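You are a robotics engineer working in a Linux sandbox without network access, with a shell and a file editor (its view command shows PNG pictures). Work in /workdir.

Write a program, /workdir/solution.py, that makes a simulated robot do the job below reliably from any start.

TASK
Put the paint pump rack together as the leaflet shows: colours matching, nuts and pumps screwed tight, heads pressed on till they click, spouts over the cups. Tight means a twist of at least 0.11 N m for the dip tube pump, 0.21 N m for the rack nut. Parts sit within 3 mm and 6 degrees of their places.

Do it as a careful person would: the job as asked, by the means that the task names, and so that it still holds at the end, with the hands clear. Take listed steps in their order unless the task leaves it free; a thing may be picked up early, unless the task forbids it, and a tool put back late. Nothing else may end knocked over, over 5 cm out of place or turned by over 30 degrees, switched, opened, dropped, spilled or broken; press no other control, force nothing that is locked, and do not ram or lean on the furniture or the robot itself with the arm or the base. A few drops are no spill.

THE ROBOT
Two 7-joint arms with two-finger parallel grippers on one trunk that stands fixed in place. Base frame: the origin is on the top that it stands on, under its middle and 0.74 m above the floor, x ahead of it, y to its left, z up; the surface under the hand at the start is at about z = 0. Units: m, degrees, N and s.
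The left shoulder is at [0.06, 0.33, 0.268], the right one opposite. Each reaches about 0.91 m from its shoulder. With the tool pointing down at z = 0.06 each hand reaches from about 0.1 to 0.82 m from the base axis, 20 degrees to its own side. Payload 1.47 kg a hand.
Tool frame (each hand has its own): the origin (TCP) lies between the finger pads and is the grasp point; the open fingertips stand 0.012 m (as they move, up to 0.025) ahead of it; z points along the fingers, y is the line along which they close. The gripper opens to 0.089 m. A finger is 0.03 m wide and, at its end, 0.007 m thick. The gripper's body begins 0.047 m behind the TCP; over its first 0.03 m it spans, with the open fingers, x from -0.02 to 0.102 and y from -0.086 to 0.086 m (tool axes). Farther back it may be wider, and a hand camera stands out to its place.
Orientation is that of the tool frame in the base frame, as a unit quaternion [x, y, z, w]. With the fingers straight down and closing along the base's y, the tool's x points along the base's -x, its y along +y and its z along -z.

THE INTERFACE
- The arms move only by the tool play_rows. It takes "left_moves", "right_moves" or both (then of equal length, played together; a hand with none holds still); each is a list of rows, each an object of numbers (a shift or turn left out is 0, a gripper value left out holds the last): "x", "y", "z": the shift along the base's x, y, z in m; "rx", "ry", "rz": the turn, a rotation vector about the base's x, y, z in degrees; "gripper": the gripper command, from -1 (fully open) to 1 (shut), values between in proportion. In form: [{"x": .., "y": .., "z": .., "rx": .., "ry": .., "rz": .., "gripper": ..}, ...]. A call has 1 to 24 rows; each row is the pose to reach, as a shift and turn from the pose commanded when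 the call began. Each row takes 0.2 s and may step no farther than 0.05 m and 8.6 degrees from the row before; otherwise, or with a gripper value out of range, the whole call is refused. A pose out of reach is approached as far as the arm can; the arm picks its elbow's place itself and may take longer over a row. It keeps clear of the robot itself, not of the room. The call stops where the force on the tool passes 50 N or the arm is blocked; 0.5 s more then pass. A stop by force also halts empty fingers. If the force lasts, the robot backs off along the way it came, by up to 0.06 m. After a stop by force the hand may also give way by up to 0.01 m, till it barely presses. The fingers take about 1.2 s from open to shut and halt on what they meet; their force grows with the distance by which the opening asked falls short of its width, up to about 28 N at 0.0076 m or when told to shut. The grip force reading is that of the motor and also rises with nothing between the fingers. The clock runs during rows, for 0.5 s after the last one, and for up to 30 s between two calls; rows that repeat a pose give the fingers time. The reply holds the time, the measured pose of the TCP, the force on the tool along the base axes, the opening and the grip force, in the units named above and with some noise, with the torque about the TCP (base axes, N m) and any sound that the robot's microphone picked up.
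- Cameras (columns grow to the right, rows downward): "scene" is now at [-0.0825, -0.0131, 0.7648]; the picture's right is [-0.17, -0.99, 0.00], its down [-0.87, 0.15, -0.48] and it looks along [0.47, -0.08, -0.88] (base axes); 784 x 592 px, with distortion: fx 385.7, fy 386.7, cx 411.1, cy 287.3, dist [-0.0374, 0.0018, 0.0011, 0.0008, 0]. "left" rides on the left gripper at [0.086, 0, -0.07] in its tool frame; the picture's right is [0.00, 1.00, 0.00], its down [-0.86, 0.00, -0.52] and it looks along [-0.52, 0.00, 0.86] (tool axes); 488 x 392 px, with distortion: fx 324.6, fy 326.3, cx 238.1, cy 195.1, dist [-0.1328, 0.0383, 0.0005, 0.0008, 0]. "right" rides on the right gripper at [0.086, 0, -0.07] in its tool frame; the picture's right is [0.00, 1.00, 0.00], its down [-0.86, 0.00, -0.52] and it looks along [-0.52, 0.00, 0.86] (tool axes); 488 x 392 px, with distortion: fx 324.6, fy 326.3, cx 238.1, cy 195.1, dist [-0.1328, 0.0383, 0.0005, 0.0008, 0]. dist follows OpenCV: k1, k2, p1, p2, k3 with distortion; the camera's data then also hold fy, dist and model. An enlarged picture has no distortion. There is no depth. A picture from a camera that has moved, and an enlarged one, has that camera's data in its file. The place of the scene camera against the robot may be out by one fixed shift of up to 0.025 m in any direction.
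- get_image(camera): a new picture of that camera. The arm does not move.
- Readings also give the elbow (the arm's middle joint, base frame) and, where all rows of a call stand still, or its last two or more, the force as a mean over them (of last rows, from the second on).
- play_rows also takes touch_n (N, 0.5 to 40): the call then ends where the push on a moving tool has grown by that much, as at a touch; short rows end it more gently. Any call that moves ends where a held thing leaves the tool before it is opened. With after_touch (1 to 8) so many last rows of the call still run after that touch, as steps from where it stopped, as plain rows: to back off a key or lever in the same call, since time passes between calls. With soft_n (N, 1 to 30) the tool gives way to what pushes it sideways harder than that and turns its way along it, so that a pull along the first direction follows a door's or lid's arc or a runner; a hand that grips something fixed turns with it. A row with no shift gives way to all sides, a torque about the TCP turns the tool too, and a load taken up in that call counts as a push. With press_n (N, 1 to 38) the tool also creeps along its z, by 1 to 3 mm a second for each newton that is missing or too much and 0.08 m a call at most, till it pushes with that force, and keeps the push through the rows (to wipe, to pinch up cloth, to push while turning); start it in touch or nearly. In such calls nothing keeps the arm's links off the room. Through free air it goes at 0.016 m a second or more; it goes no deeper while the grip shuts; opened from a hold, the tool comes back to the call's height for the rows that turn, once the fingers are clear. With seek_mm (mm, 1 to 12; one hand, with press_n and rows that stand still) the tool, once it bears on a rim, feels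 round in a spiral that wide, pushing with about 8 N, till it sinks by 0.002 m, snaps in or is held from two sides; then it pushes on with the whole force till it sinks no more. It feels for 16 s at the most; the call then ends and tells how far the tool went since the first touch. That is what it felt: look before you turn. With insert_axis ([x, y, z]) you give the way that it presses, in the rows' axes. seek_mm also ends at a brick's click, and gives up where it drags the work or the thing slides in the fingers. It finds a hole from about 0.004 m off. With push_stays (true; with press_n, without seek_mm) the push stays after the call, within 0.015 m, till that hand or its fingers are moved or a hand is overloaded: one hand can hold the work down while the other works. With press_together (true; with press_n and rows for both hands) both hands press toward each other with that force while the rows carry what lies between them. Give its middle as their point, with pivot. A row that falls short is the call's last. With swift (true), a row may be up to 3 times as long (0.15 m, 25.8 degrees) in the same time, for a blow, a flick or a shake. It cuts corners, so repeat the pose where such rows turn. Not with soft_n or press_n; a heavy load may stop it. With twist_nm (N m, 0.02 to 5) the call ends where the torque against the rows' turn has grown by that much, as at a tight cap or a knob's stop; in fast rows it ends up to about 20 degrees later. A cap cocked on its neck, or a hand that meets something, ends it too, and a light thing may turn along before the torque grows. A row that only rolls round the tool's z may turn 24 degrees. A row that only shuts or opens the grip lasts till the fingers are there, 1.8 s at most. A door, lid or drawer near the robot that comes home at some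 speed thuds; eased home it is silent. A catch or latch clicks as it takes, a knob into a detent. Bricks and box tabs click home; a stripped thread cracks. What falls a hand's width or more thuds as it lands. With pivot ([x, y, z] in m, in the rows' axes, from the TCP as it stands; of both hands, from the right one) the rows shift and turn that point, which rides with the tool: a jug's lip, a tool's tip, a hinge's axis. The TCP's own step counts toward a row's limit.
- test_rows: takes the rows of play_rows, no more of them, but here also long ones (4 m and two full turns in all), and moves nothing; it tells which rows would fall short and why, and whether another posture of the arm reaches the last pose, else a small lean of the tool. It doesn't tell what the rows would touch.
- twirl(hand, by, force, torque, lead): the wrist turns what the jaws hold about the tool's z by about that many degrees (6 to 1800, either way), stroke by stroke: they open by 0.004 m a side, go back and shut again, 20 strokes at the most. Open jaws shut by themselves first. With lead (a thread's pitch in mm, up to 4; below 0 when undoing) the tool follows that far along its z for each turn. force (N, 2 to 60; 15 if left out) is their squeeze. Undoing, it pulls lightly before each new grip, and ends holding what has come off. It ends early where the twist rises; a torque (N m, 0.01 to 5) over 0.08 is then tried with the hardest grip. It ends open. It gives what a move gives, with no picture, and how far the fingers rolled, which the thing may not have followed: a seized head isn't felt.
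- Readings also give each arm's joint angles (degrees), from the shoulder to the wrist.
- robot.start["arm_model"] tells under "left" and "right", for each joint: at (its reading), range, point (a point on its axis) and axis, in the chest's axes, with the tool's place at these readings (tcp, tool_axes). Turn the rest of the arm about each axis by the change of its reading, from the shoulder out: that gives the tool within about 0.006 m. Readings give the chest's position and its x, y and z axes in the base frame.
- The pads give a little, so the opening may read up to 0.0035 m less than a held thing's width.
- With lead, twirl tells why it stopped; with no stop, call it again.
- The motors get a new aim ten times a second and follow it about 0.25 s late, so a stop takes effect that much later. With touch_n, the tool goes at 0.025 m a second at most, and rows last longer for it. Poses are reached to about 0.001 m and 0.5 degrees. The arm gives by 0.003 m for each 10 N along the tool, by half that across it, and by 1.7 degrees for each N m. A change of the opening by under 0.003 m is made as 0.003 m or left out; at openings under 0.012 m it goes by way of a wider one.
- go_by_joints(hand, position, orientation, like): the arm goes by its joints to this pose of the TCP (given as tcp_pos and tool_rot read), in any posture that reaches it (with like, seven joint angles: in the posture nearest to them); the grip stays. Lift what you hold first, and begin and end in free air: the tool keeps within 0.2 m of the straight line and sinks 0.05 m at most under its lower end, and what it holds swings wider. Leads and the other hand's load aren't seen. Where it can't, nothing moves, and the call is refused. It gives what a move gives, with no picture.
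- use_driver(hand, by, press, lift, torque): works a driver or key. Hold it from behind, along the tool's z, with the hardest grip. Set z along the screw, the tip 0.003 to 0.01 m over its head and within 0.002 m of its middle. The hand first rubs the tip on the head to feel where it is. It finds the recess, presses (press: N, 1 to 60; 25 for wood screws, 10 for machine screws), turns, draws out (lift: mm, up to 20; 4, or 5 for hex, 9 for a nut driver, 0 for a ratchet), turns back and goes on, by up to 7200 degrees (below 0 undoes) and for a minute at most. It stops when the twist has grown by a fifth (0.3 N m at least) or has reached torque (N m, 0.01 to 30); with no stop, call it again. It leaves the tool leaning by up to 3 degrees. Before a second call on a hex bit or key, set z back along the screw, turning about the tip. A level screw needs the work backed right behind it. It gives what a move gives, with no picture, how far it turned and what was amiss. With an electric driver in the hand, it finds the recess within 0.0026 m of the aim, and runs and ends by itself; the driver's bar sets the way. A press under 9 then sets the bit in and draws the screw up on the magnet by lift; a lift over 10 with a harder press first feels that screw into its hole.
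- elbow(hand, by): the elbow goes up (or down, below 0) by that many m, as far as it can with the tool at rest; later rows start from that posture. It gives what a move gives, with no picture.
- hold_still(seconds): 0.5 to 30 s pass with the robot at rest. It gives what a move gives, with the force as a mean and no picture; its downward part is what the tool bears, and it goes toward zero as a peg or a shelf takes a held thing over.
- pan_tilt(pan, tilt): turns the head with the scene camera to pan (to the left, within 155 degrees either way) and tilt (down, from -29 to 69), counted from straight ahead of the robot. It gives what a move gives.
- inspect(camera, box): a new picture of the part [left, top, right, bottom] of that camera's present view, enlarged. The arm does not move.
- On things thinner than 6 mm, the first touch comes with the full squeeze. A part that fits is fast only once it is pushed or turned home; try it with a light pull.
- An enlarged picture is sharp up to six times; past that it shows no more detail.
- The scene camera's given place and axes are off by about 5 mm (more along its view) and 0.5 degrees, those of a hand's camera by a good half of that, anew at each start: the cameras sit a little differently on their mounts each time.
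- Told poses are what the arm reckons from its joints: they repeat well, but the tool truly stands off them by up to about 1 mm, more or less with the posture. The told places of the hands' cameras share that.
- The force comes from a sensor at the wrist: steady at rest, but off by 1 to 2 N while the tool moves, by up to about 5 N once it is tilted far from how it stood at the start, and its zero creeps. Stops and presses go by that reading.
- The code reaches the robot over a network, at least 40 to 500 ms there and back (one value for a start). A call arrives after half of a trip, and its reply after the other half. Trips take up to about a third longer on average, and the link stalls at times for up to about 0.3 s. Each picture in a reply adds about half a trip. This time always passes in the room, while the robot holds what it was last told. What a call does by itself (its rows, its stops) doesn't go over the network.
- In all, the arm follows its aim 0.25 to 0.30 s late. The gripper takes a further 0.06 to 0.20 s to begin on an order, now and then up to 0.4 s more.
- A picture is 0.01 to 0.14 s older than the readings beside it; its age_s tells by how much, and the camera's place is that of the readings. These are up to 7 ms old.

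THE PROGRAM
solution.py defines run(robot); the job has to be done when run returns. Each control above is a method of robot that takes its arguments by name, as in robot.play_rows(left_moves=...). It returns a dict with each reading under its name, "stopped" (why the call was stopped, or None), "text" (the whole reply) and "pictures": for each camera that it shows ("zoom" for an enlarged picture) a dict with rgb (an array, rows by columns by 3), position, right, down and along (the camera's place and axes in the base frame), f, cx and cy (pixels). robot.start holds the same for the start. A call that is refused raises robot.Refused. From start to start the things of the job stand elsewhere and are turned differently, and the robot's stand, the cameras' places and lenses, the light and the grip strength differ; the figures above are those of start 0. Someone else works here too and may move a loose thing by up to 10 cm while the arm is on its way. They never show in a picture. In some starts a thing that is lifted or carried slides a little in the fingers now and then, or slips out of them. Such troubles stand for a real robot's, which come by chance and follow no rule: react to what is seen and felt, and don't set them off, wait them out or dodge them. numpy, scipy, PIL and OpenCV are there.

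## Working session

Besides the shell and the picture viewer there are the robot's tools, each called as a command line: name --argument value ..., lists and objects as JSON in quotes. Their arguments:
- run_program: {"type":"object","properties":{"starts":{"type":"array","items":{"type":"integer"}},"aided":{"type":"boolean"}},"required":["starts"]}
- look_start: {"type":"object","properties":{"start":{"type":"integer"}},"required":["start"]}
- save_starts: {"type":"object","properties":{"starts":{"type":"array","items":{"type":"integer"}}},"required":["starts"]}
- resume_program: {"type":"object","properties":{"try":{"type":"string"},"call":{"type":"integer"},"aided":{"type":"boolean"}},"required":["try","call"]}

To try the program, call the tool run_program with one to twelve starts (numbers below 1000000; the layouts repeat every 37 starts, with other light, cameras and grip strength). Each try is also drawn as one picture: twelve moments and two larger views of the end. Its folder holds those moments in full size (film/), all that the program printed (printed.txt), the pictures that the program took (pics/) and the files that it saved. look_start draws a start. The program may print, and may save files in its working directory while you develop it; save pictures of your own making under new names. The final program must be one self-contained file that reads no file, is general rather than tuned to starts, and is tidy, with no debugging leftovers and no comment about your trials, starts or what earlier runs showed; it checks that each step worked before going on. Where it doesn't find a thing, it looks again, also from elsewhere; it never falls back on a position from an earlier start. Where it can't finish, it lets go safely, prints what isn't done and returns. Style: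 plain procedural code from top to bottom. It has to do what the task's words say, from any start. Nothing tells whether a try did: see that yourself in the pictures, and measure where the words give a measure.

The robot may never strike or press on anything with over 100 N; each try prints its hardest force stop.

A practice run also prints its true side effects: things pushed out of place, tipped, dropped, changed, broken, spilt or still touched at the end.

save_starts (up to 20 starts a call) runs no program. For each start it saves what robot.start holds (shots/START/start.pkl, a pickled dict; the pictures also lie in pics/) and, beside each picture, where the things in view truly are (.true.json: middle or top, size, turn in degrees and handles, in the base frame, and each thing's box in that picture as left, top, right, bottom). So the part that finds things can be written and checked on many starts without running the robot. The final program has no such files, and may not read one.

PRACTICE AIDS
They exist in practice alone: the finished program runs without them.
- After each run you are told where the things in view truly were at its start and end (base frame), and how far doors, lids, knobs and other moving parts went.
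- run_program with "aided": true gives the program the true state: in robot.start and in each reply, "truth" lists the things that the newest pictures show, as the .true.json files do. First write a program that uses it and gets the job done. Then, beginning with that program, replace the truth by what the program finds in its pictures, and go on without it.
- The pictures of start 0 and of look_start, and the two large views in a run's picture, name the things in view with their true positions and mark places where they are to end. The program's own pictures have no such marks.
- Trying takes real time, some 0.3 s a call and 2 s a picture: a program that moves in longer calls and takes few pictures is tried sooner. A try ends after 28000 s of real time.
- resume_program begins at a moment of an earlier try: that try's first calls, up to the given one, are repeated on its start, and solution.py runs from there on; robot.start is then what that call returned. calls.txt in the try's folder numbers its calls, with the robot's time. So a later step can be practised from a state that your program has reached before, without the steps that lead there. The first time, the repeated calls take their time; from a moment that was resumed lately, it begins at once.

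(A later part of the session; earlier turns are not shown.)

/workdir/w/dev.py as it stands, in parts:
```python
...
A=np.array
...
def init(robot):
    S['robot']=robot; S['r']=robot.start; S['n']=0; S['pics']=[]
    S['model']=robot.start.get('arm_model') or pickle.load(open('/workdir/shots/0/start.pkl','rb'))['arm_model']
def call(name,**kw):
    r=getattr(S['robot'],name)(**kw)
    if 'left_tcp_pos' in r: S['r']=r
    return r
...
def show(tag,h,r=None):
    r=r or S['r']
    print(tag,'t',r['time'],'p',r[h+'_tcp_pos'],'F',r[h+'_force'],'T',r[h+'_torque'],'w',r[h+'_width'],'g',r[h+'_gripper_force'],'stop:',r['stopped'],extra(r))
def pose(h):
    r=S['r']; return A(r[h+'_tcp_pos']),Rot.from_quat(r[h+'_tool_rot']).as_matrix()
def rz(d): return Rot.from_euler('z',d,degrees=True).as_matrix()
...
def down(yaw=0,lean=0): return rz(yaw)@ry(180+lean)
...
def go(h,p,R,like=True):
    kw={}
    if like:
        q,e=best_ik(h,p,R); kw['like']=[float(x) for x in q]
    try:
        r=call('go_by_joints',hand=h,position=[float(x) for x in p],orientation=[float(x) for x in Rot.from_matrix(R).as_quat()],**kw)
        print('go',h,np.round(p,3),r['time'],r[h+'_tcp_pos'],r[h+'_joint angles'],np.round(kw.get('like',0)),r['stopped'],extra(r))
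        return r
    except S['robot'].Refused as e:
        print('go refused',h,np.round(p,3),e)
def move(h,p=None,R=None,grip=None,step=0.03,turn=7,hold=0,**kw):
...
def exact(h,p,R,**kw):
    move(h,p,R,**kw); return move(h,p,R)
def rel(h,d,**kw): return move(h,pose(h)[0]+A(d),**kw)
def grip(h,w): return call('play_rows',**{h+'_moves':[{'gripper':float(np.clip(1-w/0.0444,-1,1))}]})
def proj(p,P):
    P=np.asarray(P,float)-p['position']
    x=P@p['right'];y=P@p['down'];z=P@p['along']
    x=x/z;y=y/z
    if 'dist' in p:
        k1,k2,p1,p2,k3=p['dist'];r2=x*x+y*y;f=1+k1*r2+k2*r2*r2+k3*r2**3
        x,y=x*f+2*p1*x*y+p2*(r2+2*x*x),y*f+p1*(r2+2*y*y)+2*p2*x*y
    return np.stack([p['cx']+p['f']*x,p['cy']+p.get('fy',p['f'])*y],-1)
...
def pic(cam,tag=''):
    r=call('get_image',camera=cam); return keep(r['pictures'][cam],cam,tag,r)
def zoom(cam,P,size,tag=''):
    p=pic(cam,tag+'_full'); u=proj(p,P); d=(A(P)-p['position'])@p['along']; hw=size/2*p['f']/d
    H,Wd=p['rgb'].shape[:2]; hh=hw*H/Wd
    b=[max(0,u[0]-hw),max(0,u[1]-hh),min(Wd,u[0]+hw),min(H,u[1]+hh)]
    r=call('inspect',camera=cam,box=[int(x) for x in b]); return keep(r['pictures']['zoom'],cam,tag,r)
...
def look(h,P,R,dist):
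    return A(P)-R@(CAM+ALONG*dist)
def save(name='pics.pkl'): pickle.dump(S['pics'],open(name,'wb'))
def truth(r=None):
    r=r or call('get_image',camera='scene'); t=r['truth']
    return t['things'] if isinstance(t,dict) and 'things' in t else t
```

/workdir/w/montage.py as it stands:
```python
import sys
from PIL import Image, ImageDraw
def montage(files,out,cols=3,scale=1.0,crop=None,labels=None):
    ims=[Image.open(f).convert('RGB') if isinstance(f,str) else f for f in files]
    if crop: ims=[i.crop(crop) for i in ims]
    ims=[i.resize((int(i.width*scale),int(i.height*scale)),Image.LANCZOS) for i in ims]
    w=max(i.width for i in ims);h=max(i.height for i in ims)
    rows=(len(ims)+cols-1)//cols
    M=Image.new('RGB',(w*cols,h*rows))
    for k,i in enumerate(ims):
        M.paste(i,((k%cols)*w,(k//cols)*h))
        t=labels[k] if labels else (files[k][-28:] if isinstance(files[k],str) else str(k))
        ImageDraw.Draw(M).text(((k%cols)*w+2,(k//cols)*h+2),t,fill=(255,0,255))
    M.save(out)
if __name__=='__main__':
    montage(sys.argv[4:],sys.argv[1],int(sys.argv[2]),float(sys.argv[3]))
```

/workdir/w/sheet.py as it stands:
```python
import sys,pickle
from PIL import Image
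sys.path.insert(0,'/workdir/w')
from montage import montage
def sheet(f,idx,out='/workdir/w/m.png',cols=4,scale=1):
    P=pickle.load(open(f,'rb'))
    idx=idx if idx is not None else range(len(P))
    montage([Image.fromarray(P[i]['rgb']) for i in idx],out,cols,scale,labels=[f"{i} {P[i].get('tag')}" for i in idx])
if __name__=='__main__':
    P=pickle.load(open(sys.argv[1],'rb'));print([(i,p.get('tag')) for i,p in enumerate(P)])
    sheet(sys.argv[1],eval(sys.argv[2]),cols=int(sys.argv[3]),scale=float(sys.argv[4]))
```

View /workdir/w/m.png

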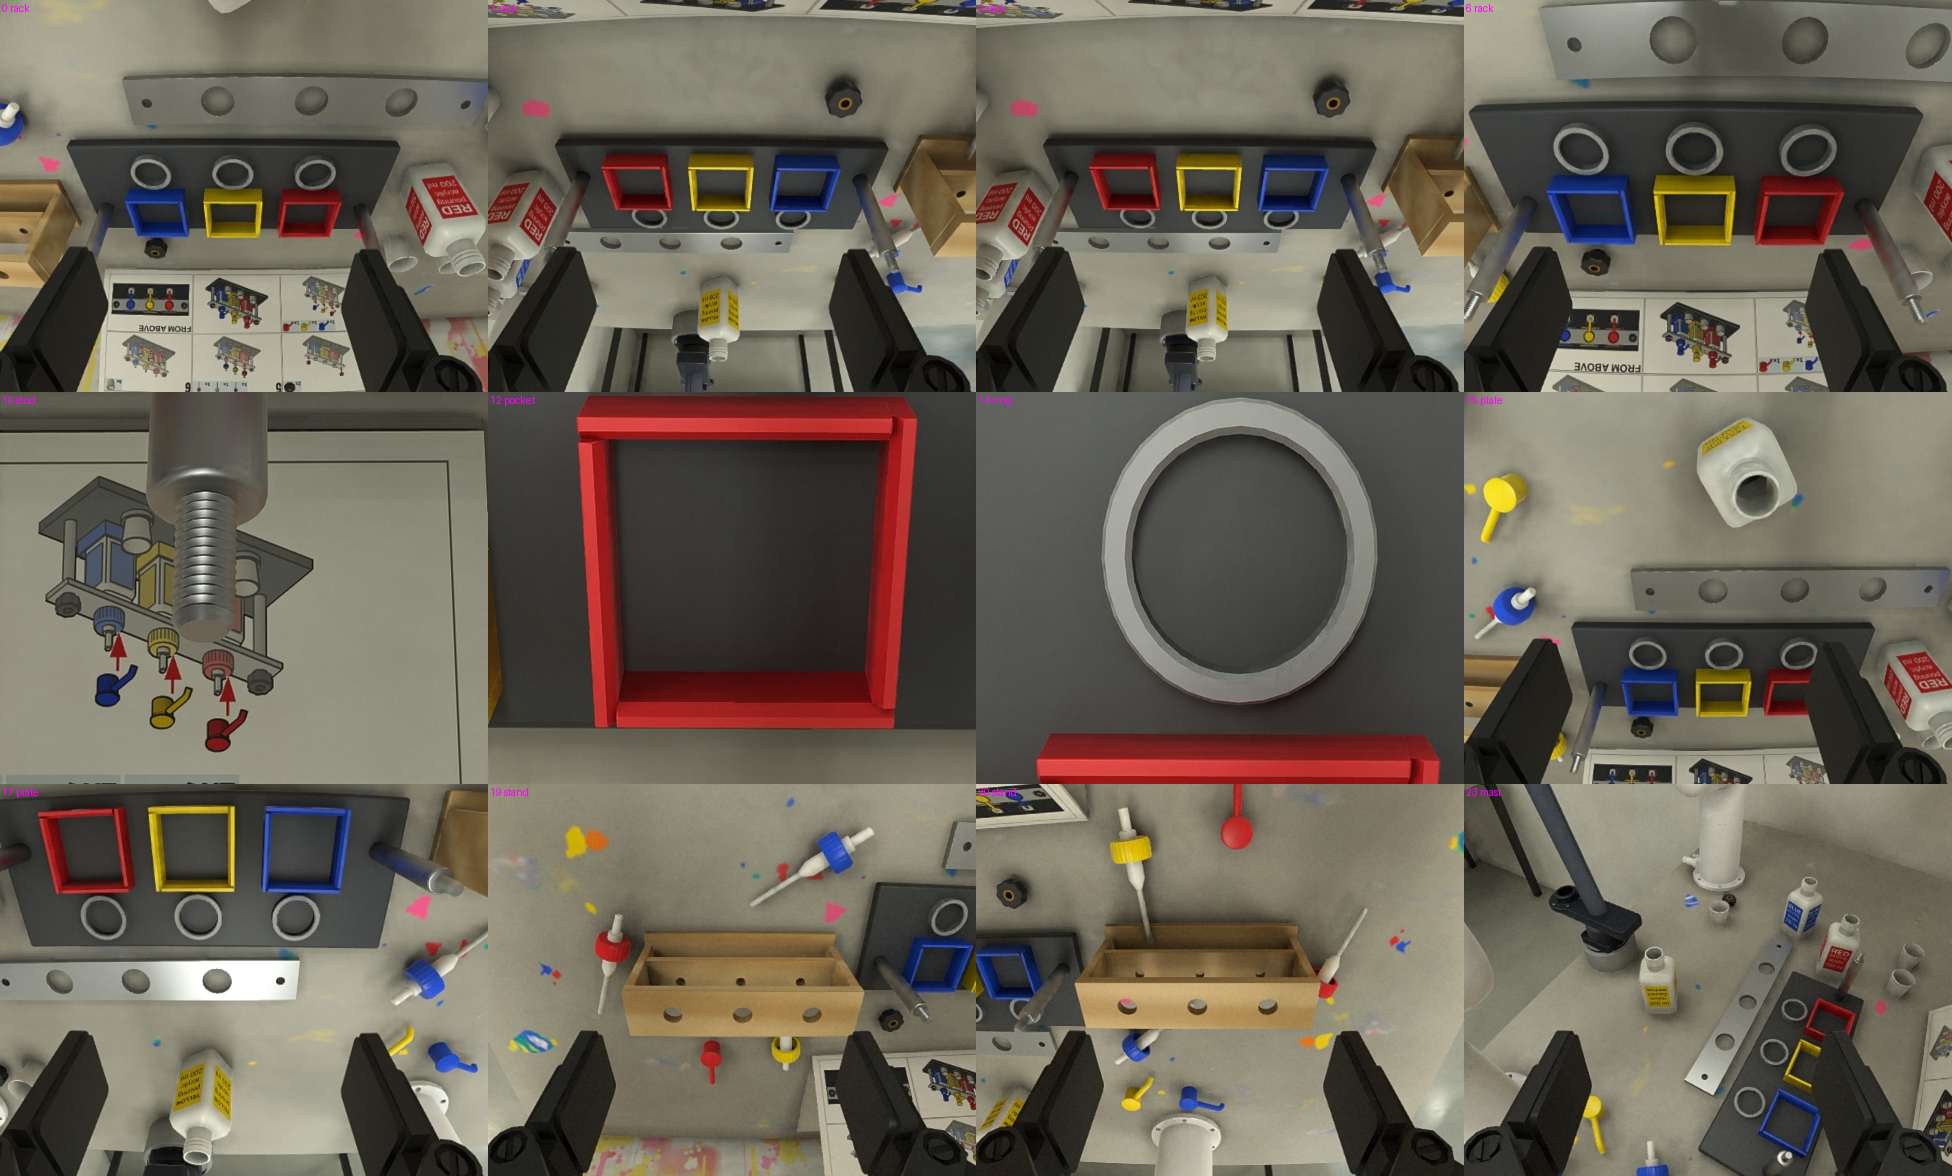

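```bash
cd /workdir; cat > w/geo.py <<'E'
import sys; sys.path.insert(0,'/workdir/w')
from dev import *
from PIL import Image
from montage import montage
def unit(v): return v/np.linalg.norm(v,axis=-1,keepdims=True)
def chan(p,name):
    key='_'+name
    if key not in p:
        I=(p['rgb'].astype(np.float32)/255)
        r,g,b=I[...,0],I[...,1],I[...,2]
        p[key]=cv2.GaussianBlur({'light':(r+g+b)/3,'dark':-(r+g+b)/3,'red':r-np.maximum(g,b),'yellow':np.minimum(r,g)-b,'blue':b-r,'wood':r-b}[name],(0,0),0.5)
    return p[key]
def sample(img,uv):
    return cv2.remap(img,uv[...,0].astype(np.float32),uv[...,1].astype(np.float32),cv2.INTER_CUBIC,borderMode=cv2.BORDER_REPLICATE)
def search(p,P,N,name,reach):
    d=np.linalg.norm(P-p['position'],axis=1); px=d/p['f']
    n=int(np.ceil(reach/np.median(px)*2))+3
    s=np.arange(-n,n+1)*0.5*np.median(px)
    uv=proj(p,P[:,None]+s[None,:,None]*N[:,None])
    H,W=p['rgb'].shape[:2]
    ok=((uv>1)&(uv<[W-2,H-2])).all((1,2))&((P-p['position'])@p['along']>0.02)
    if name=='any':
        v=sample(p['rgb'].astype(np.float32)/255,uv); g=np.linalg.norm(v[:,:-2]-v[:,2:],axis=2)
    else:
        v=sample(chan(p,name),uv); g=v[:,:-2]-v[:,2:]
    s=s[1:-1]
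    k=np.argmax((g*np.exp(-0.5*(s/reach)**2))[:,1:-1],1)+1; i=np.arange(len(P))
    a,b,c=g[i,k-1],g[i,k],g[i,k+1]
    off=np.clip(0.5*(a-c)/np.minimum(a-2*b+c,-1e-6),-1,1)
    return s[k]+off*(s[1]-s[0]),b*ok,px
def box(c,h,R,eye,n=8):
    out=[];e=R.T@(eye-c)
    for ax in range(3):
        u,v=[(1,2),(0,2),(0,1)][ax]
        for su in(-1,1):
            for sv in(-1,1):
                vis=(su*e[u]>h[u])!=(sv*e[v]>h[v])
                P=np.zeros((n,3));P[:,ax]=np.linspace(-.8,.8,n)*h[ax];P[:,u]=su*h[u];P[:,v]=sv*h[v]
                T=np.zeros(3);T[ax]=1;N=unit(np.cross(T,P-e));o=np.zeros(3);o[u]=su;o[v]=sv
                N*=np.sign(N@o)[:,None]
                out.append((P@R.T+c,N@R.T,np.full(n,vis)))
    return [np.concatenate(x) for x in zip(*out)]
def circle(c,r,R,eye,part='all',n=32):
    t=(np.arange(n)+.5)*2*np.pi/n;O=np.c_[np.cos(t),np.sin(t),0*t]@R.T;T=np.cross(R[:,2],O)
    P=c+r*O;ray=unit(P-eye);N=unit(np.cross(T,ray));N*=np.sign((N*O).sum(1))[:,None]
    f=(O*ray).sum(1)
    return P,N,{'all':f>-9,'far':f>0.05,'near':f<-0.05}[part]
def sides(c0,r0,c1,r1,eye,n=8):
    out=[];a=unit(c1-c0);L=np.linalg.norm(c1-c0);sl=(r1-r0)/L
    e=eye-c0;ez=e@a;er=e-ez*a;d=np.linalg.norm(er);u=er/d;v=np.cross(a,u)
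    co=(r0+sl*ez)/d;ok=abs(co)<0.95;co=np.clip(co,-.95,.95)
    t=np.linspace(.1,.9,n)[:,None]
    for s in(-1,1):
        o=co*u+s*np.sqrt(1-co*co)*v
        out.append((c0+t*L*a+(r0+t*(r1-r0))*o,np.tile(unit(o-sl*a),(n,1)),np.full(n,ok)))
    return [np.concatenate(x) for x in zip(*out)]
def corrected(p,c):
    q=dict(p);M=np.c_[p['right'],p['down'],p['along']]
    q['position']=p['position']+M@c[:3]
    q['right'],q['down'],q['along']=(M@Rot.from_rotvec(c[3:]).as_matrix()).T
    return q
def fit(pics,model,G,free,reaches,arm=0.0004,cams=None,verbose=True):
    """G: dict of params; free: dict name->sigma. model(G,pic)->list of (P,N,vis,channel)"""
    cams=cams or {c:np.zeros(6) for c in('left','right','scene')}
    cn=list(cams);names=list(free);G0=dict(G);sh=np.zeros((len(pics),3))
    n=len(names)+6*len(cn)+3*len(pics)
    for reach in reaches:
        Hm=np.zeros((n,n));b=np.zeros(n);res=[];draw=[]
        for j,p0 in enumerate(pics):
            for nm in('light','dark','red','yellow','blue','wood'): chan(p0,nm)
            p=corrected(p0,cams[p0['cam']]);p['position']=p['position']+sh[j]
            parts=model(G,p);Js=[];
            if not parts: draw.append((p,[]));continue
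            P=np.concatenate([x[0] for x in parts]);N=np.concatenate([x[1] for x in parts]);vis=np.concatenate([x[2] for x in parts])
            s,g,px=[np.concatenate(y) for y in zip(*[search(p,x[0],x[1],x[3],reach) for x in parts])]
            J=np.zeros((len(P),n))
            for i,k in enumerate(names):
                G2=dict(G);G2[k]+=1e-5
                J[:,i]=((np.concatenate([x[0] for x in model(G2,p)])-P)*N).sum(1)/1e-5
            M=np.c_[p['right'],p['down'],p['along']];o=len(names)+6*cn.index(p0['cam'])
            J[:,o:o+3]=-N@M;J[:,o+3:o+6]=-np.cross(P-p['position'],N)@M
            o=len(names)+6*len(cn)+3*j;J[:,o:o+3]=-N
            use=vis&(g>0.025)
            sig=np.maximum(0.3*px,0.0001)
            w=use/sig**2/(1+(s/np.maximum(reach/3,sig*1.5))**2)**2
            Hm+=J.T@(J*w[:,None]);b+=J.T@(w*s);res.append(s[use]);draw.append((p,P[vis]))
        pr=np.r_[[free[k] for k in names],np.tile([.003]*3+[.006]*3,len(cn)),np.full(3*len(pics),arm)]
        x=np.r_[[G[k]-G0[k] for k in names],np.concatenate([cams[c] for c in cn]),sh.ravel()]
        Hm+=np.diag(1/pr**2);b-=x/pr**2
        C=np.linalg.inv(Hm);d=C@b
        for i,k in enumerate(names):G[k]+=d[i]
        for i,c in enumerate(cn):cams[c]=cams[c]+d[len(names)+6*i:][:6]
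        sh+=d[len(names)+6*len(cn):].reshape(-1,3)
    if verbose:
        print('median res mm',np.median(np.abs(np.concatenate(res)))*1e3)
        print({k:'%.2f±%.2f'%(G[k]*1e3,np.sqrt(C[i,i])*1e3) for i,k in enumerate(names)})
        print({c:(v*1e3).round(2) for c,v in cams.items()}); print('shift max',np.abs(sh).max(0)*1e3, 'rms',sh.std(0)*1e3)
    return G,cams,draw
def drawn(draw,out='/workdir/w/m.png',cols=3,scale=1.3):
    ims=[]
    for p,P in draw:
        I=cv2.resize(p['rgb'],None,fx=scale,fy=scale,interpolation=cv2.INTER_CUBIC)
        if len(P):
            for u in (proj(p,P)+.5)*scale-.5:
                if np.abs(u).max()<5000: cv2.circle(I,(int(u[0]*8),int(u[1]*8)),6,(0,255,0),-1,cv2.LINE_AA,3)
        ims.append(Image.fromarray(I))
    montage(ims,out,cols)
def plane(p,o,ex,ey,w,h,res):
    X,Y=np.meshgrid(np.arange(-w/2,w/2,res),np.arange(-h/2,h/2,res))
    return sample(p['rgb'],proj(p,A(o)+X[...,None]*A(ex)+Y[...,None]*A(ey)))
E
cat > w/t1.py <<'E'
from geo import *
P=pickle.load(open('/workdir/runs/005_start0/pics.pkl','rb'))
pics=[P[i] for i in(0,1,4,5,6,7,8,11,12,14,15,16,17,18,19,20,21,22)]
def model(G,p):
    R=rz(np.degrees(G['yaw']));o=A([G['x'],G['y'],0]);eye=p['position'];out=[]
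    for k,c in zip((1,0,-1),('red','yellow','blue')):
        out.append(box(o+R@[0,k*G['pitch'],(G['zb']+G['zp'])/2],[G['hp'],G['hp'],(G['zp']-G['zb'])/2],R,eye)+[c])
        cc=o+R@[G['rx'],k*G['pitch'],0]
        out.append(circle(cc+[0,0,G['zr']],G['rr'],R,eye,'far')+('light',))
        out.append(circle(cc+[0,0,G['zr']],G['ri'],R,eye,'near')+('dark',))
    out.append(box(o+R@[G['bx'],0,G['zb']/2],[G['hx'],G['hy'],G['zb']/2],R,eye,16)+['dark'])
    for s in(-1,1):
        c=o+R@[0,s*G['post'],0]
        out.append(sides(c+[0,0,0.03],G['pr'],c+[0,0,0.1],G['pr'],eye)+['any'])
        out.append(sides(c+[0,0,0.112],G['sr'],c+[0,0,0.128],G['sr'],eye)+['any'])
    return out
G=dict(x=.417,y=-.05,yaw=0,pitch=.078,zb=.012,zp=.03,hp=.032,rx=-.056,zr=.018,rr=.02,ri=.016,bx=-.027,hx=.066,hy=.17,post=.15,pr=.008,sr=.004)
G,cams,draw=fit(pics,model,G,{k:.01 for k in G},[.006,.006,.004,.004,.003,.002,.002,.001,.001,.001])
drawn([draw[i] for i in(0,1,4,7,8,9)])
pickle.dump(cams,open('/workdir/w/cams0.pkl','wb'))
E
cd w; python3 t1.py
```

```text
median res mm 0.45773753908747783
{'x': '414.33±0.13', 'y': '-50.42±0.12', 'yaw': '0.60±0.66', 'pitch': '82.94±0.07', 'zb': '13.29±0.12', 'zp': '33.68±0.12', 'hp': '31.12±0.03', 'rx': '-57.97±0.05', 'zr': '21.15±0.12', 'rr': '20.50±0.04', 'ri': '17.24±0.05', 'bx': '-24.06±0.04', 'hx': '65.27±0.05', 'hy': '169.82±0.12', 'post': '148.87±0.10', 'pr': '8.11±0.03', 'sr': '2.85±0.04'}
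{'left': array([ 0.54, -1.61,  2.5 , -5.59,  9.29, -5.9 ]), 'right': array([-0.38,  1.17, -5.21,  3.17,  1.27, -2.1 ]), 'scene': array([0., 0., 0., 0., 0., 0.])}
shift max [1.45094848 1.48010181 2.3061111 ] rms [0.54581654 0.70886867 0.80208782]
```

View /workdir/w/m.png

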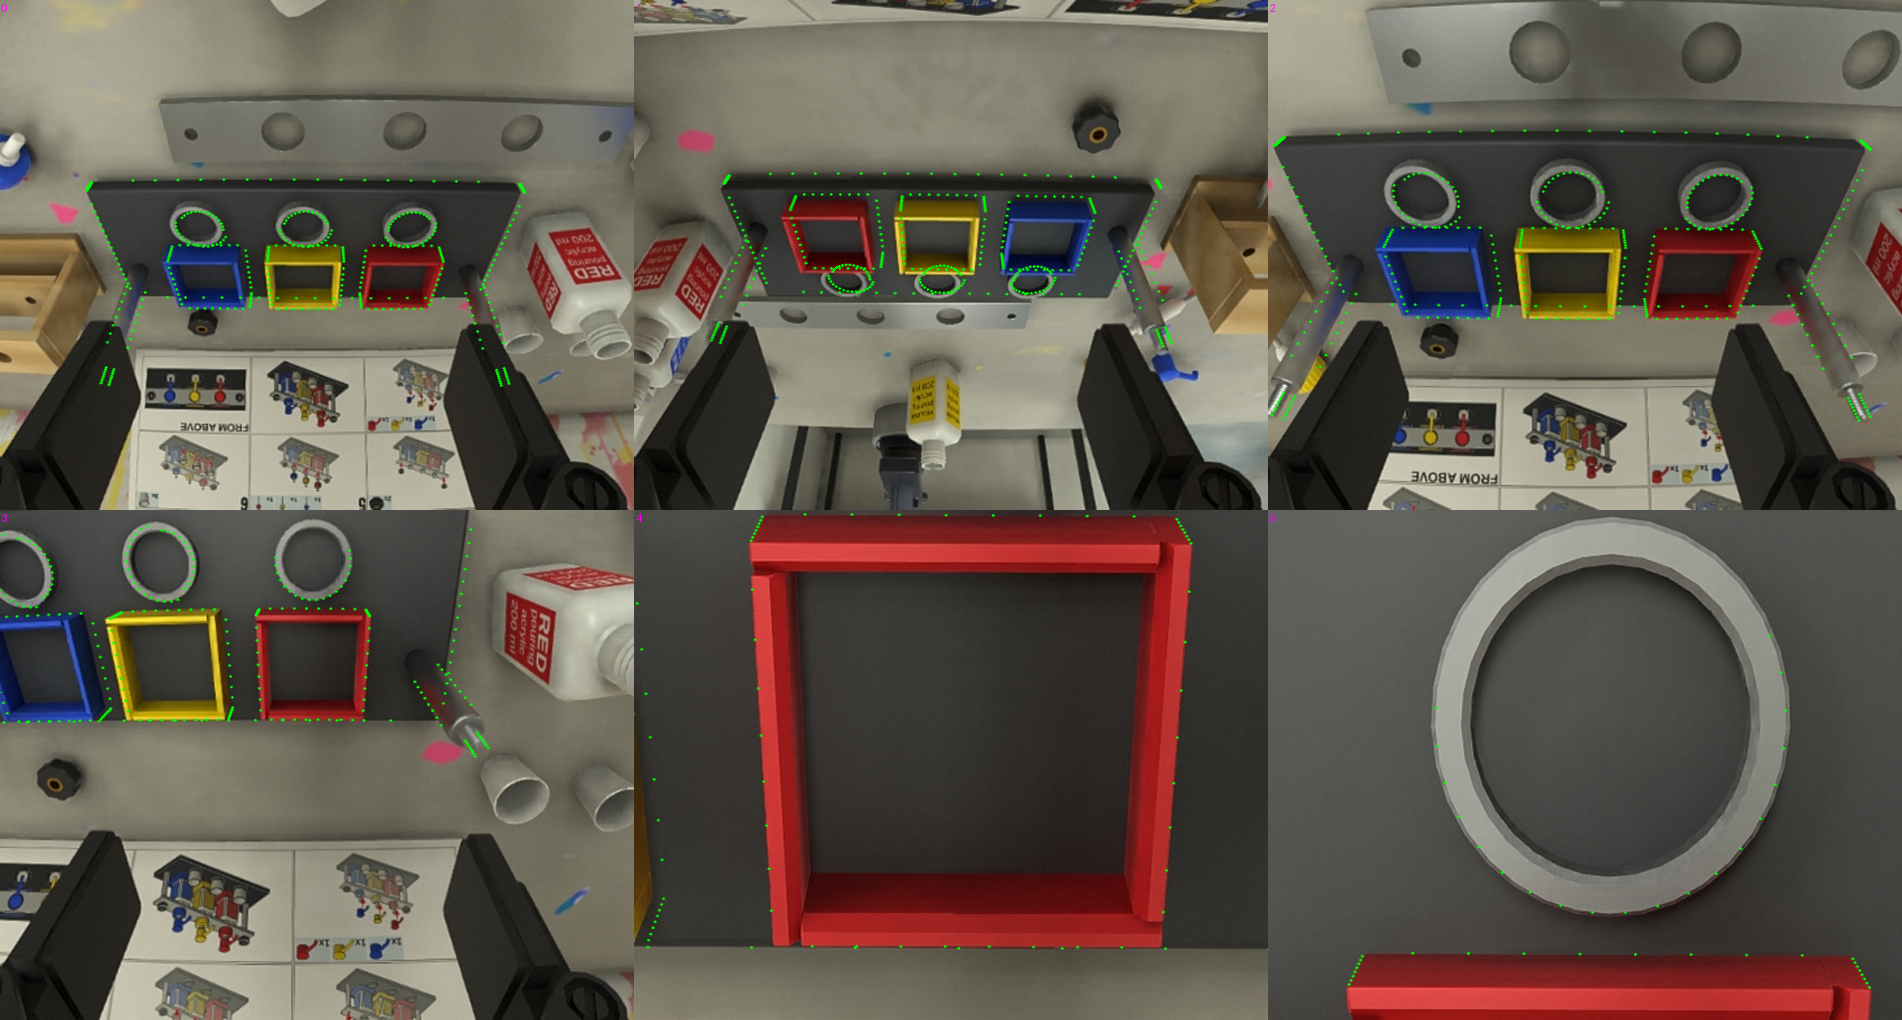

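```bash
cd /workdir/w; sed -i 's/pitch=.078,zb=.012,zp=.03,hp=.032,rx=-.056,zr=.018,rr=.02,ri=.016,bx=-.027/pitch=.086,zb=.012,zp=.033,hp=.031,rx=-.058,zr=.02,rr=.0205,ri=.017,bx=-.024/; s/x=.417/x=.414/; s/\[.006,.006,.004,.004,.003,.002,.002,.001,.001,.001\]/[.008]*4+[.005]*4+[.003]*4+[.002]*3+[.001]*5/' t1.py; python3 t1.py
```

```text
median res mm 0.13510009566325173
{'x': '413.86±0.12', 'y': '-49.85±0.12', 'yaw': '2.19±0.60', 'pitch': '85.14±0.05', 'zb': '13.63±0.08', 'zp': '33.85±0.08', 'hp': '31.11±0.02', 'rx': '-58.04±0.04', 'zr': '21.24±0.08', 'rr': '20.81±0.03', 'ri': '16.86±0.03', 'bx': '-23.96±0.03', 'hx': '65.03±0.05', 'hy': '169.20±0.10', 'post': '150.20±0.09', 'pr': '7.94±0.02', 'sr': '0.96±0.03'}
{'left': array([ 4.67, -0.2 ,  2.28,  0.46,  3.74, -8.47]), 'right': array([ 0.05, -0.82, -4.31, -1.35,  0.54, -2.89]), 'scene': array([0., 0., 0., 0., 0., 0.])}
shift max [0.81562318 0.64498447 0.57976276] rms [0.35869736 0.23089023 0.28176761]
```

```bash
cd /workdir; cat > solution.py <<'E'
import sys; sys.path.insert(0,'/workdir/w')
from dev import *
def run(robot):
    init(robot)
    L,H='left','right'
    V=down(60,-59)
    c=A([0.36,0.05,0.3])
    go(H,look(H,c+[0,0,0.04],V,0.30),V)
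    go(L,c,down(-30))
    for w in(0.0888,0.06,0.04,0.02):
        grip(L,w); pic(H,f'grip{w}')
    go(L,c,down(60)); pic(H,'side')
    grip(L,0.075)
    go(H,look(H,c+[0,0,-0.03],V,0.26),V)
    for k,(x,y,yaw,py) in enumerate([(0.382,0.174,-170,0.035),(0.151,-0.047,-59,-0.05),(0.291,0.241,158,-0.135)]):
        a=(yaw+45)%90-45-90
        R=down(a)
        go(L,[x,y,0.25],R); exact(L,[x,y,0.16],R);move(L,[x,y,0.09],R,touch_n=4); show('down',L)
        grip(L,0.04); show('grip',L); move(L,[x,y,0.27],R); show('up',L)
        if k==0:
            go(L,c,down(-30)); pic(H,'bottle'); zoom(H,c+[0,0,0.015],0.08,'neck')
            go(L,c,down(60)); pic(H,'bottle');zoom(H,c+[0,0,-0.075],0.08,'foot');zoom(H,c+[0,0,0.015],0.08,'neck');pic(L,'held')
            go(H,[0.3,-0.45,0.35],down(0))
        R=down(-90)
        go(L,[0.414,py,0.27],R); exact(L,[0.414,py,0.13],R); pic(L,'above')
        move(L,[0.414,py,0.095],R,touch_n=5); show('in',L)
        grip(L,0.075); move(L,[0.414,py,0.25],R)
    print([ (t['name'],t['centre'],t['yaw']) for t in truth() if 'bottle' in t['name']])
    R=down(91);x,y=0.28,0.021
    go(L,[x,y,0.15],R); grip(L,0.065); exact(L,[x,y,0.05],R);move(L,[x,y,0.01],R,touch_n=3); show('table',L)
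    rel(L,[0,0,0.003]);grip(L,0.035); show('grip',L); move(L,[x,y,0.2],R); show('up',L); pic(L,'plate held')
    R=down(90)
    exact(L,[0.414,-0.05,0.18],R); pic(L,'plate above');zoom('scene',[0.414,-0.05,0.13],0.42,'plate')
    move(L,[0.414,-0.05,0.11],R,touch_n=5); show('plate',L);zoom('scene',[0.414,-0.05,0.13],0.42,'plate')
    grip(L,0.065); move(L,[0.414,-0.05,0.25],R)
    print([ (t['name'],t['centre'],t['yaw']) for t in truth() if 'plate' in t['name']])
    save()
E
```

```text
(no output)
```

run_program --starts '[0]' --aided true

```text
start 0: the program ran to its end; ended at 159 s after 86 calls; force stops 0; side effects: none; picture: runs/006_start0/film.png
truly, at the start (base frame, m): pump rack base middle [0.39, -0.05, 0.066], turned -90.0 degrees; square bottle middle [0.382, 0.174, 0.061], turned -170.0 degrees; drip cup middle [0.138, 0.184, 0.02], turned 9.0 degrees; square bottle middle [0.151, -0.047, 0.061], turned -59.0 degrees; drip cup middle [0.504, 0.182, 0.02], turned 179.0 degrees; square bottle middle [0.291, 0.241, 0.061], turned 158.0 degrees; drip cup middle [0.513, 0.262, 0.02], turned -99.0 degrees; neck plate middle [0.28, 0.021, 0.004], turned -89.0 degrees; dip tube pump middle [0.424, -0.52, 0.019], turned -20.0 degrees; pump head middle [0.586, -0.402, 0.014], turned 90.0 degrees; dip tube pump middle [0.517, -0.302, 0.019], turned -168.0 degrees; pump head middle [0.193, -0.264, 0.014], turned 53.0 degrees; dip tube pump middle [0.312, -0.299, 0.015], turned -53.0 degrees; pump head middle [0.17, -0.362, 0.014], turned -21.0 degrees; rack nut middle [0.131, 0.244, 0.01], turned 92.0 degrees; rack nut middle [0.506, -0.159, 0.01], turned 161.0 degrees
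truly, at the end (base frame, m): pump rack base middle [0.39, -0.05, 0.066], turned -90.0 degrees; square bottle middle [0.415, 0.035, 0.078], turned -180.0 degrees; drip cup middle [0.138, 0.184, 0.02], turned 9.0 degrees; square bottle middle [0.414, -0.051, 0.078], turned -90.0 degrees; drip cup middle [0.504, 0.182, 0.02], turned 179.0 degrees; square bottle middle [0.414, -0.136, 0.078], turned 180.0 degrees; drip cup middle [0.513, 0.262, 0.02], turned -99.0 degrees; neck plate middle [0.281, 0.021, 0.004], turned -89.0 degrees; dip tube pump middle [0.424, -0.52, 0.019], turned -20.0 degrees; pump head middle [0.586, -0.402, 0.014], turned 90.0 degrees; dip tube pump middle [0.517, -0.302, 0.019], turned -168.0 degrees; pump head middle [0.193, -0.264, 0.014], turned 53.0 degrees; dip tube pump middle [0.312, -0.299, 0.015], turned -53.0 degrees; pump head middle [0.17, -0.362, 0.014], turned -21.0 degrees; rack nut middle [0.131, 0.244, 0.01], turned 92.0 degrees; rack nut middle [0.506, -0.159, 0.01], turned 161.0 degrees
lies on the row's line, as far along as the tool got
go left [0.291 0.241 0.25 ] 110.1 [0.2901, 0.2409, 0.2494] [19.3, -47.7, 1.6, 151.8, 1.0, 75.6, 88.0] [ 21. -47.  -0. 151.  -0.  76.  89.] None 
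down t 116.2 p [0.2912, 0.2412, 0.09] F [-0.2, 0.0, 0.0] T [0.0, -0.01, -0.01] w 0.0748 g 0.1 stop: None 
grip t 117.8 p [0.2911, 0.2412, 0.0901] F [-0.2, 0.0, 0.2] T [0.02, -0.04, -0.01] w 0.0519 g 28.2 stop: None 
up t 119.8 p [0.2915, 0.2414, 0.2696] F [-0.2, 0.2, -0.5] T [-0.04, -0.03, 0.0] w 0.0519 g 27.9 stop: None 
go left [ 0.414 -0.135  0.27 ] 122.2 [0.4136, -0.1355, 0.2701] [52.4, 21.8, 0.4, 81.6, -0.2, 76.7, 142.8] [ 53.  22.  -0.  82.  -0.  77. 143.] None 
in t 127.6 p [0.4136, -0.1353, 0.1072] F [-0.2, 0.4, 0.6] T [-0.04, -0.01, 0.0] w 0.0519 g 28.0 stop: stopped in row 2 (left hand): the force on the tool changed by as much as was asked; the commanded pose now lies on the row's line, as far along as the tool got stopped in row 2 (left hand): the force on the tool changed by as much as was asked; the commanded pose now lies on the row's line, as far along as the tool got
[('square bottle', [0.415, 0.035, 0.078], -180.0), ('square bottle', [0.414, -0.05, 0.078], -90.0), ('square bottle', [0.414, -0.136, 0.078], 180.0)]
go left [0.28  0.021 0.15 ] 135.8 [0.2804, 0.0208, 0.15] [53.8, -11.1, 0.7, 142.6, 0.2, 48.3, -34.8] [ 55. -11.  -0. 143.  -0.  49. -34.] None 
table t 141.8 p [0.2802, 0.0208, 0.0292] F [-0.6, 0.7, 1.7] T [-0.02, -0.1, 0.03] w 0.0648 g 0.6 stop: stopped in row 2 (left hand): the force on the tool changed by as much as was asked; the commanded pose now lies on the row's line, as far along as the tool got stopped in row 2 (left hand): the force on the tool changed by as much as was asked; the commanded pose now lies on the row's line, as far along as the tool got
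grip t 144.5 p [0.2798, 0.0217, 0.0326] F [-1.0, 0.5, 2.6] T [-0.05, 0.09, -0.02] w 0.0351 g 1.0 stop: None 
up t 146.4 p [0.28, 0.0206, 0.1999] F [-0.2, 0.2, 0.0] T [-0.03, -0.03, -0.01] w 0.0349 g 0.1 stop: None 
plate t 154.1 p [0.4145, -0.0501, 0.1357] F [-0.2, 0.6, 0.9] T [0.0, -0.01, 0.0] w 0.0349 g 0.1 stop: stopped in row 3 (left hand): the force on the tool changed by as much as was asked; the commanded pose now lies on the row's line, as far along as the tool got stopped in row 3 (left hand): the force on the tool changed by as much as was asked; the commanded pose now lies on the row's line, as far along as the tool got
[('neck plate', [0.281, 0.021, 0.004], -89.0)]
```

```bash
cd /workdir; sed -i "s/'stop:',r\['stopped'\],extra(r))/'stop:',extra(r).replace('; the commanded pose now lies on the row\\\\'s line, as far along as the tool got',''))/" w/dev.py; grep -E '^(in|down|grip|up) ' runs/006_start0/printed.txt | cut -c1-130; python3 w/sheet.py runs/006_start0/pics.pkl "[0,1,2,3,4,5,7,10,12,13,14,15]" 4 1
```

```text
down t 37.9 p [0.382, 0.1739, 0.0901] F [-0.1, 0.1, -0.2] T [-0.02, -0.01, 0.01] w 0.0756 g 0.2 stop: None 
grip t 39.5 p [0.382, 0.1736, 0.0904] F [0.0, 0.0, 0.3] T [-0.03, -0.04, 0.0] w 0.0519 g 27.4 stop: None 
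up t 41.5 p [0.3814, 0.1745, 0.2693] F [-0.1, 0.2, -0.4] T [-0.03, -0.02, 0.0] w 0.0519 g 27.6 stop: None 
in t 72.5 p [0.4148, 0.0345, 0.1077] F [-0.4, 0.3, 0.8] T [-0.04, -0.01, -0.01] w 0.0519 g 28.0 stop: stopped in row 2 (left hand)
down t 88.5 p [0.1516, -0.0474, 0.0894] F [0.0, 0.1, 0.1] T [-0.04, 0.0, -0.01] w 0.0748 g 0.1 stop: None 
grip t 90.3 p [0.1515, -0.0474, 0.0896] F [-0.2, 0.2, 0.4] T [-0.06, 0.0, 0.0] w 0.0519 g 28.5 stop: None 
up t 92.5 p [0.1513, -0.0462, 0.2697] F [0.0, 0.3, -0.6] T [-0.05, -0.01, -0.01] w 0.0519 g 27.4 stop: None 
in t 104.7 p [0.4141, -0.0505, 0.1069] F [0.1, 0.2, 0.6] T [-0.01, 0.0, 0.0] w 0.0519 g 27.8 stop: stopped in row 2 (left hand): t
down t 116.2 p [0.2912, 0.2412, 0.09] F [-0.2, 0.0, 0.0] T [0.0, -0.01, -0.01] w 0.0748 g 0.1 stop: None 
grip t 117.8 p [0.2911, 0.2412, 0.0901] F [-0.2, 0.0, 0.2] T [0.02, -0.04, -0.01] w 0.0519 g 28.2 stop: None 
up t 119.8 p [0.2915, 0.2414, 0.2696] F [-0.2, 0.2, -0.5] T [-0.04, -0.03, 0.0] w 0.0519 g 27.9 stop: None 
in t 127.6 p [0.4136, -0.1353, 0.1072] F [-0.2, 0.4, 0.6] T [-0.04, -0.01, 0.0] w 0.0519 g 28.0 stop: stopped in row 2 (left hand)
grip t 144.5 p [0.2798, 0.0217, 0.0326] F [-1.0, 0.5, 2.6] T [-0.05, 0.09, -0.02] w 0.0351 g 1.0 stop: None 
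up t 146.4 p [0.28, 0.0206, 0.1999] F [-0.2, 0.2, 0.0] T [-0.03, -0.03, -0.01] w 0.0349 g 0.1 stop: None 
[(0, 'grip0.0888'), (1, 'grip0.06'), (2, 'grip0.04'), (3, 'grip0.02'), (4, 'side'), (5, 'bottle'), (6, 'neck_full'), (7, 'neck'), (8, 'bottle'), (9, 'foot_full'), (10, 'foot'), (11, 'neck_full'), (12, 'neck'), (13, 'held'), (14, 'above'), (15, 'above'), (16, 'above'), (17, 'plate held'), (18, 'plate above'), (19, 'plate_full'), (20, 'plate'), (21, 'plate_full'), (22, 'plate')]
```

View /workdir/w/m.png

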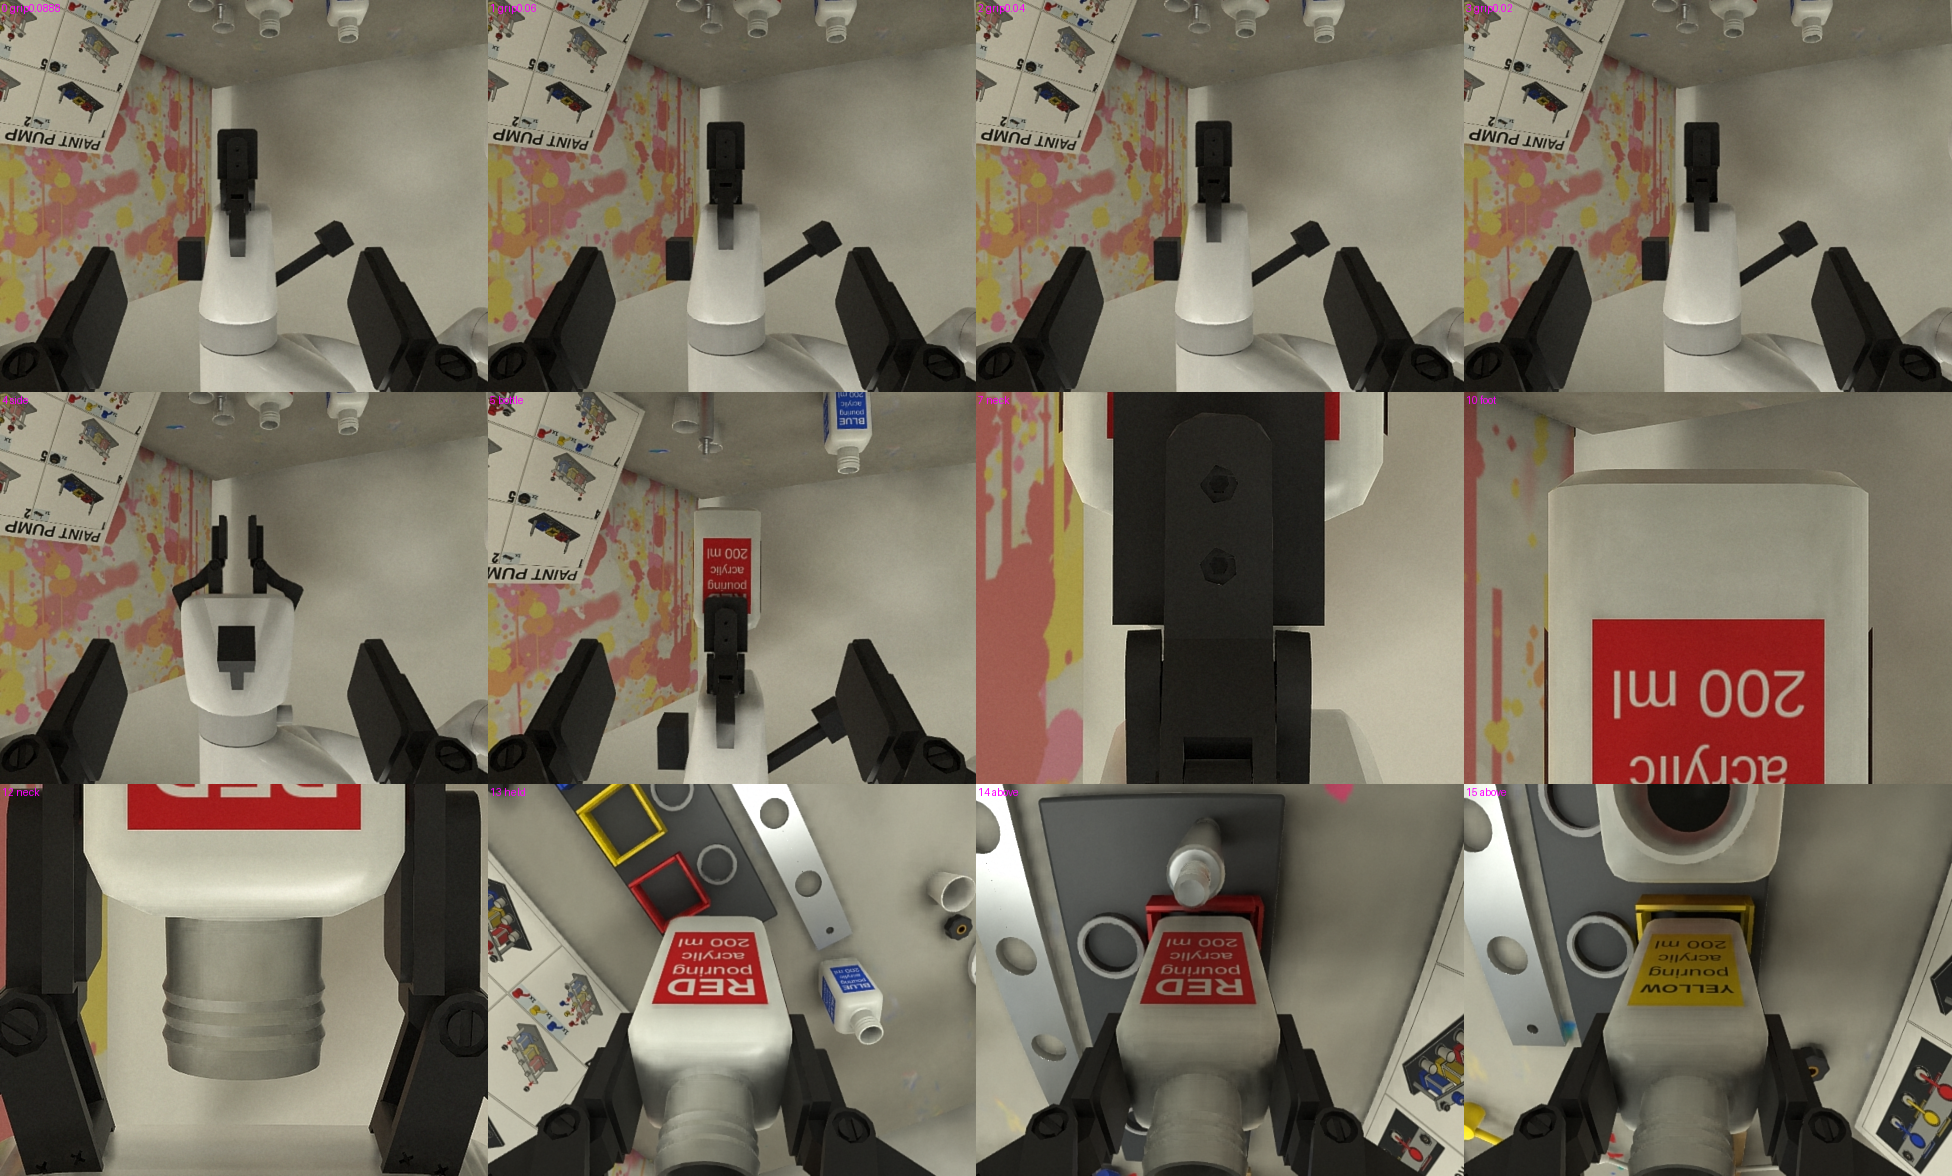

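```bash
cd /workdir/w; cat >> geo.py <<'E'
def gridded(p,o,ex,ey,x0,x1,y0,y1,res,step,gamma=0.7):
    X,Y=np.meshgrid(np.arange(x0,x1,res),np.arange(y0,y1,res))
    I=sample(p['rgb'],proj(p,A(o)+X[...,None]*A(ex)+Y[...,None]*A(ey)))
    I=(255*(I/255.)**gamma).astype(np.uint8);J=I.copy()
    for x in np.arange(np.ceil(x0/step),x1/step)*step:
        u=int(round((x-x0)/res));cv2.line(J,(u,0),(u,I.shape[0]),(0,255,255),1)
    for y in np.arange(np.ceil(y0/step),y1/step)*step:
        u=int(round((y-y0)/res));cv2.line(J,(0,u),(I.shape[1],u),(0,255,255),1)
    I=cv2.addWeighted(I,.7,J,.3,0)
    for x in np.arange(np.ceil(x0/step),x1/step)*step:
        u=int(round((x-x0)/res));cv2.putText(I,'%d'%round(x*1e3),(u-8,22),0,.35,(255,0,255),1)
    for y in np.arange(np.ceil(y0/step),y1/step)*step:
        u=int(round((y-y0)/res));cv2.putText(I,'%d'%round(y*1e3),(0,u+3),0,.35,(255,0,255),1)
    return Image.fromarray(I)
def tool(p,h):
    return A(p['state'][h+'_tcp_pos']),Rot.from_quat(p['state'][h+'_tool_rot']).as_matrix()
cams0=pickle.load(open('/workdir/w/cams0.pkl','rb'))
def load(run): return [corrected(p,cams0[p['cam']]) for p in pickle.load(open(f'/workdir/runs/{run}/pics.pkl','rb'))]
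E
cat > t2.py <<'E'
from geo import *
P=load('006_start0')
ims=[]
t,R=tool(P[2],'left');ims.append(gridded(P[2],t,R[:,0],R[:,2],-.08,.12,-.18,.04,.0004,.02))
t,R=tool(P[4],'left');ims.append(gridded(P[4],t,R[:,1],R[:,2],-.1,.1,-.18,.04,.0004,.02))
t,R=tool(P[12],'left');ims.append(gridded(P[12],t,R[:,1],R[:,2],-.045,.045,-.05,.02,.00016,.005,1))
t,R=tool(P[8],'left');ims.append(gridded(P[8],t,R[:,1],R[:,2],-.1,.1,-.1,.1,.0004,.01,1))
montage(ims,'m.png',4)
E
python3 t2.py
```

```text
(no output)
```

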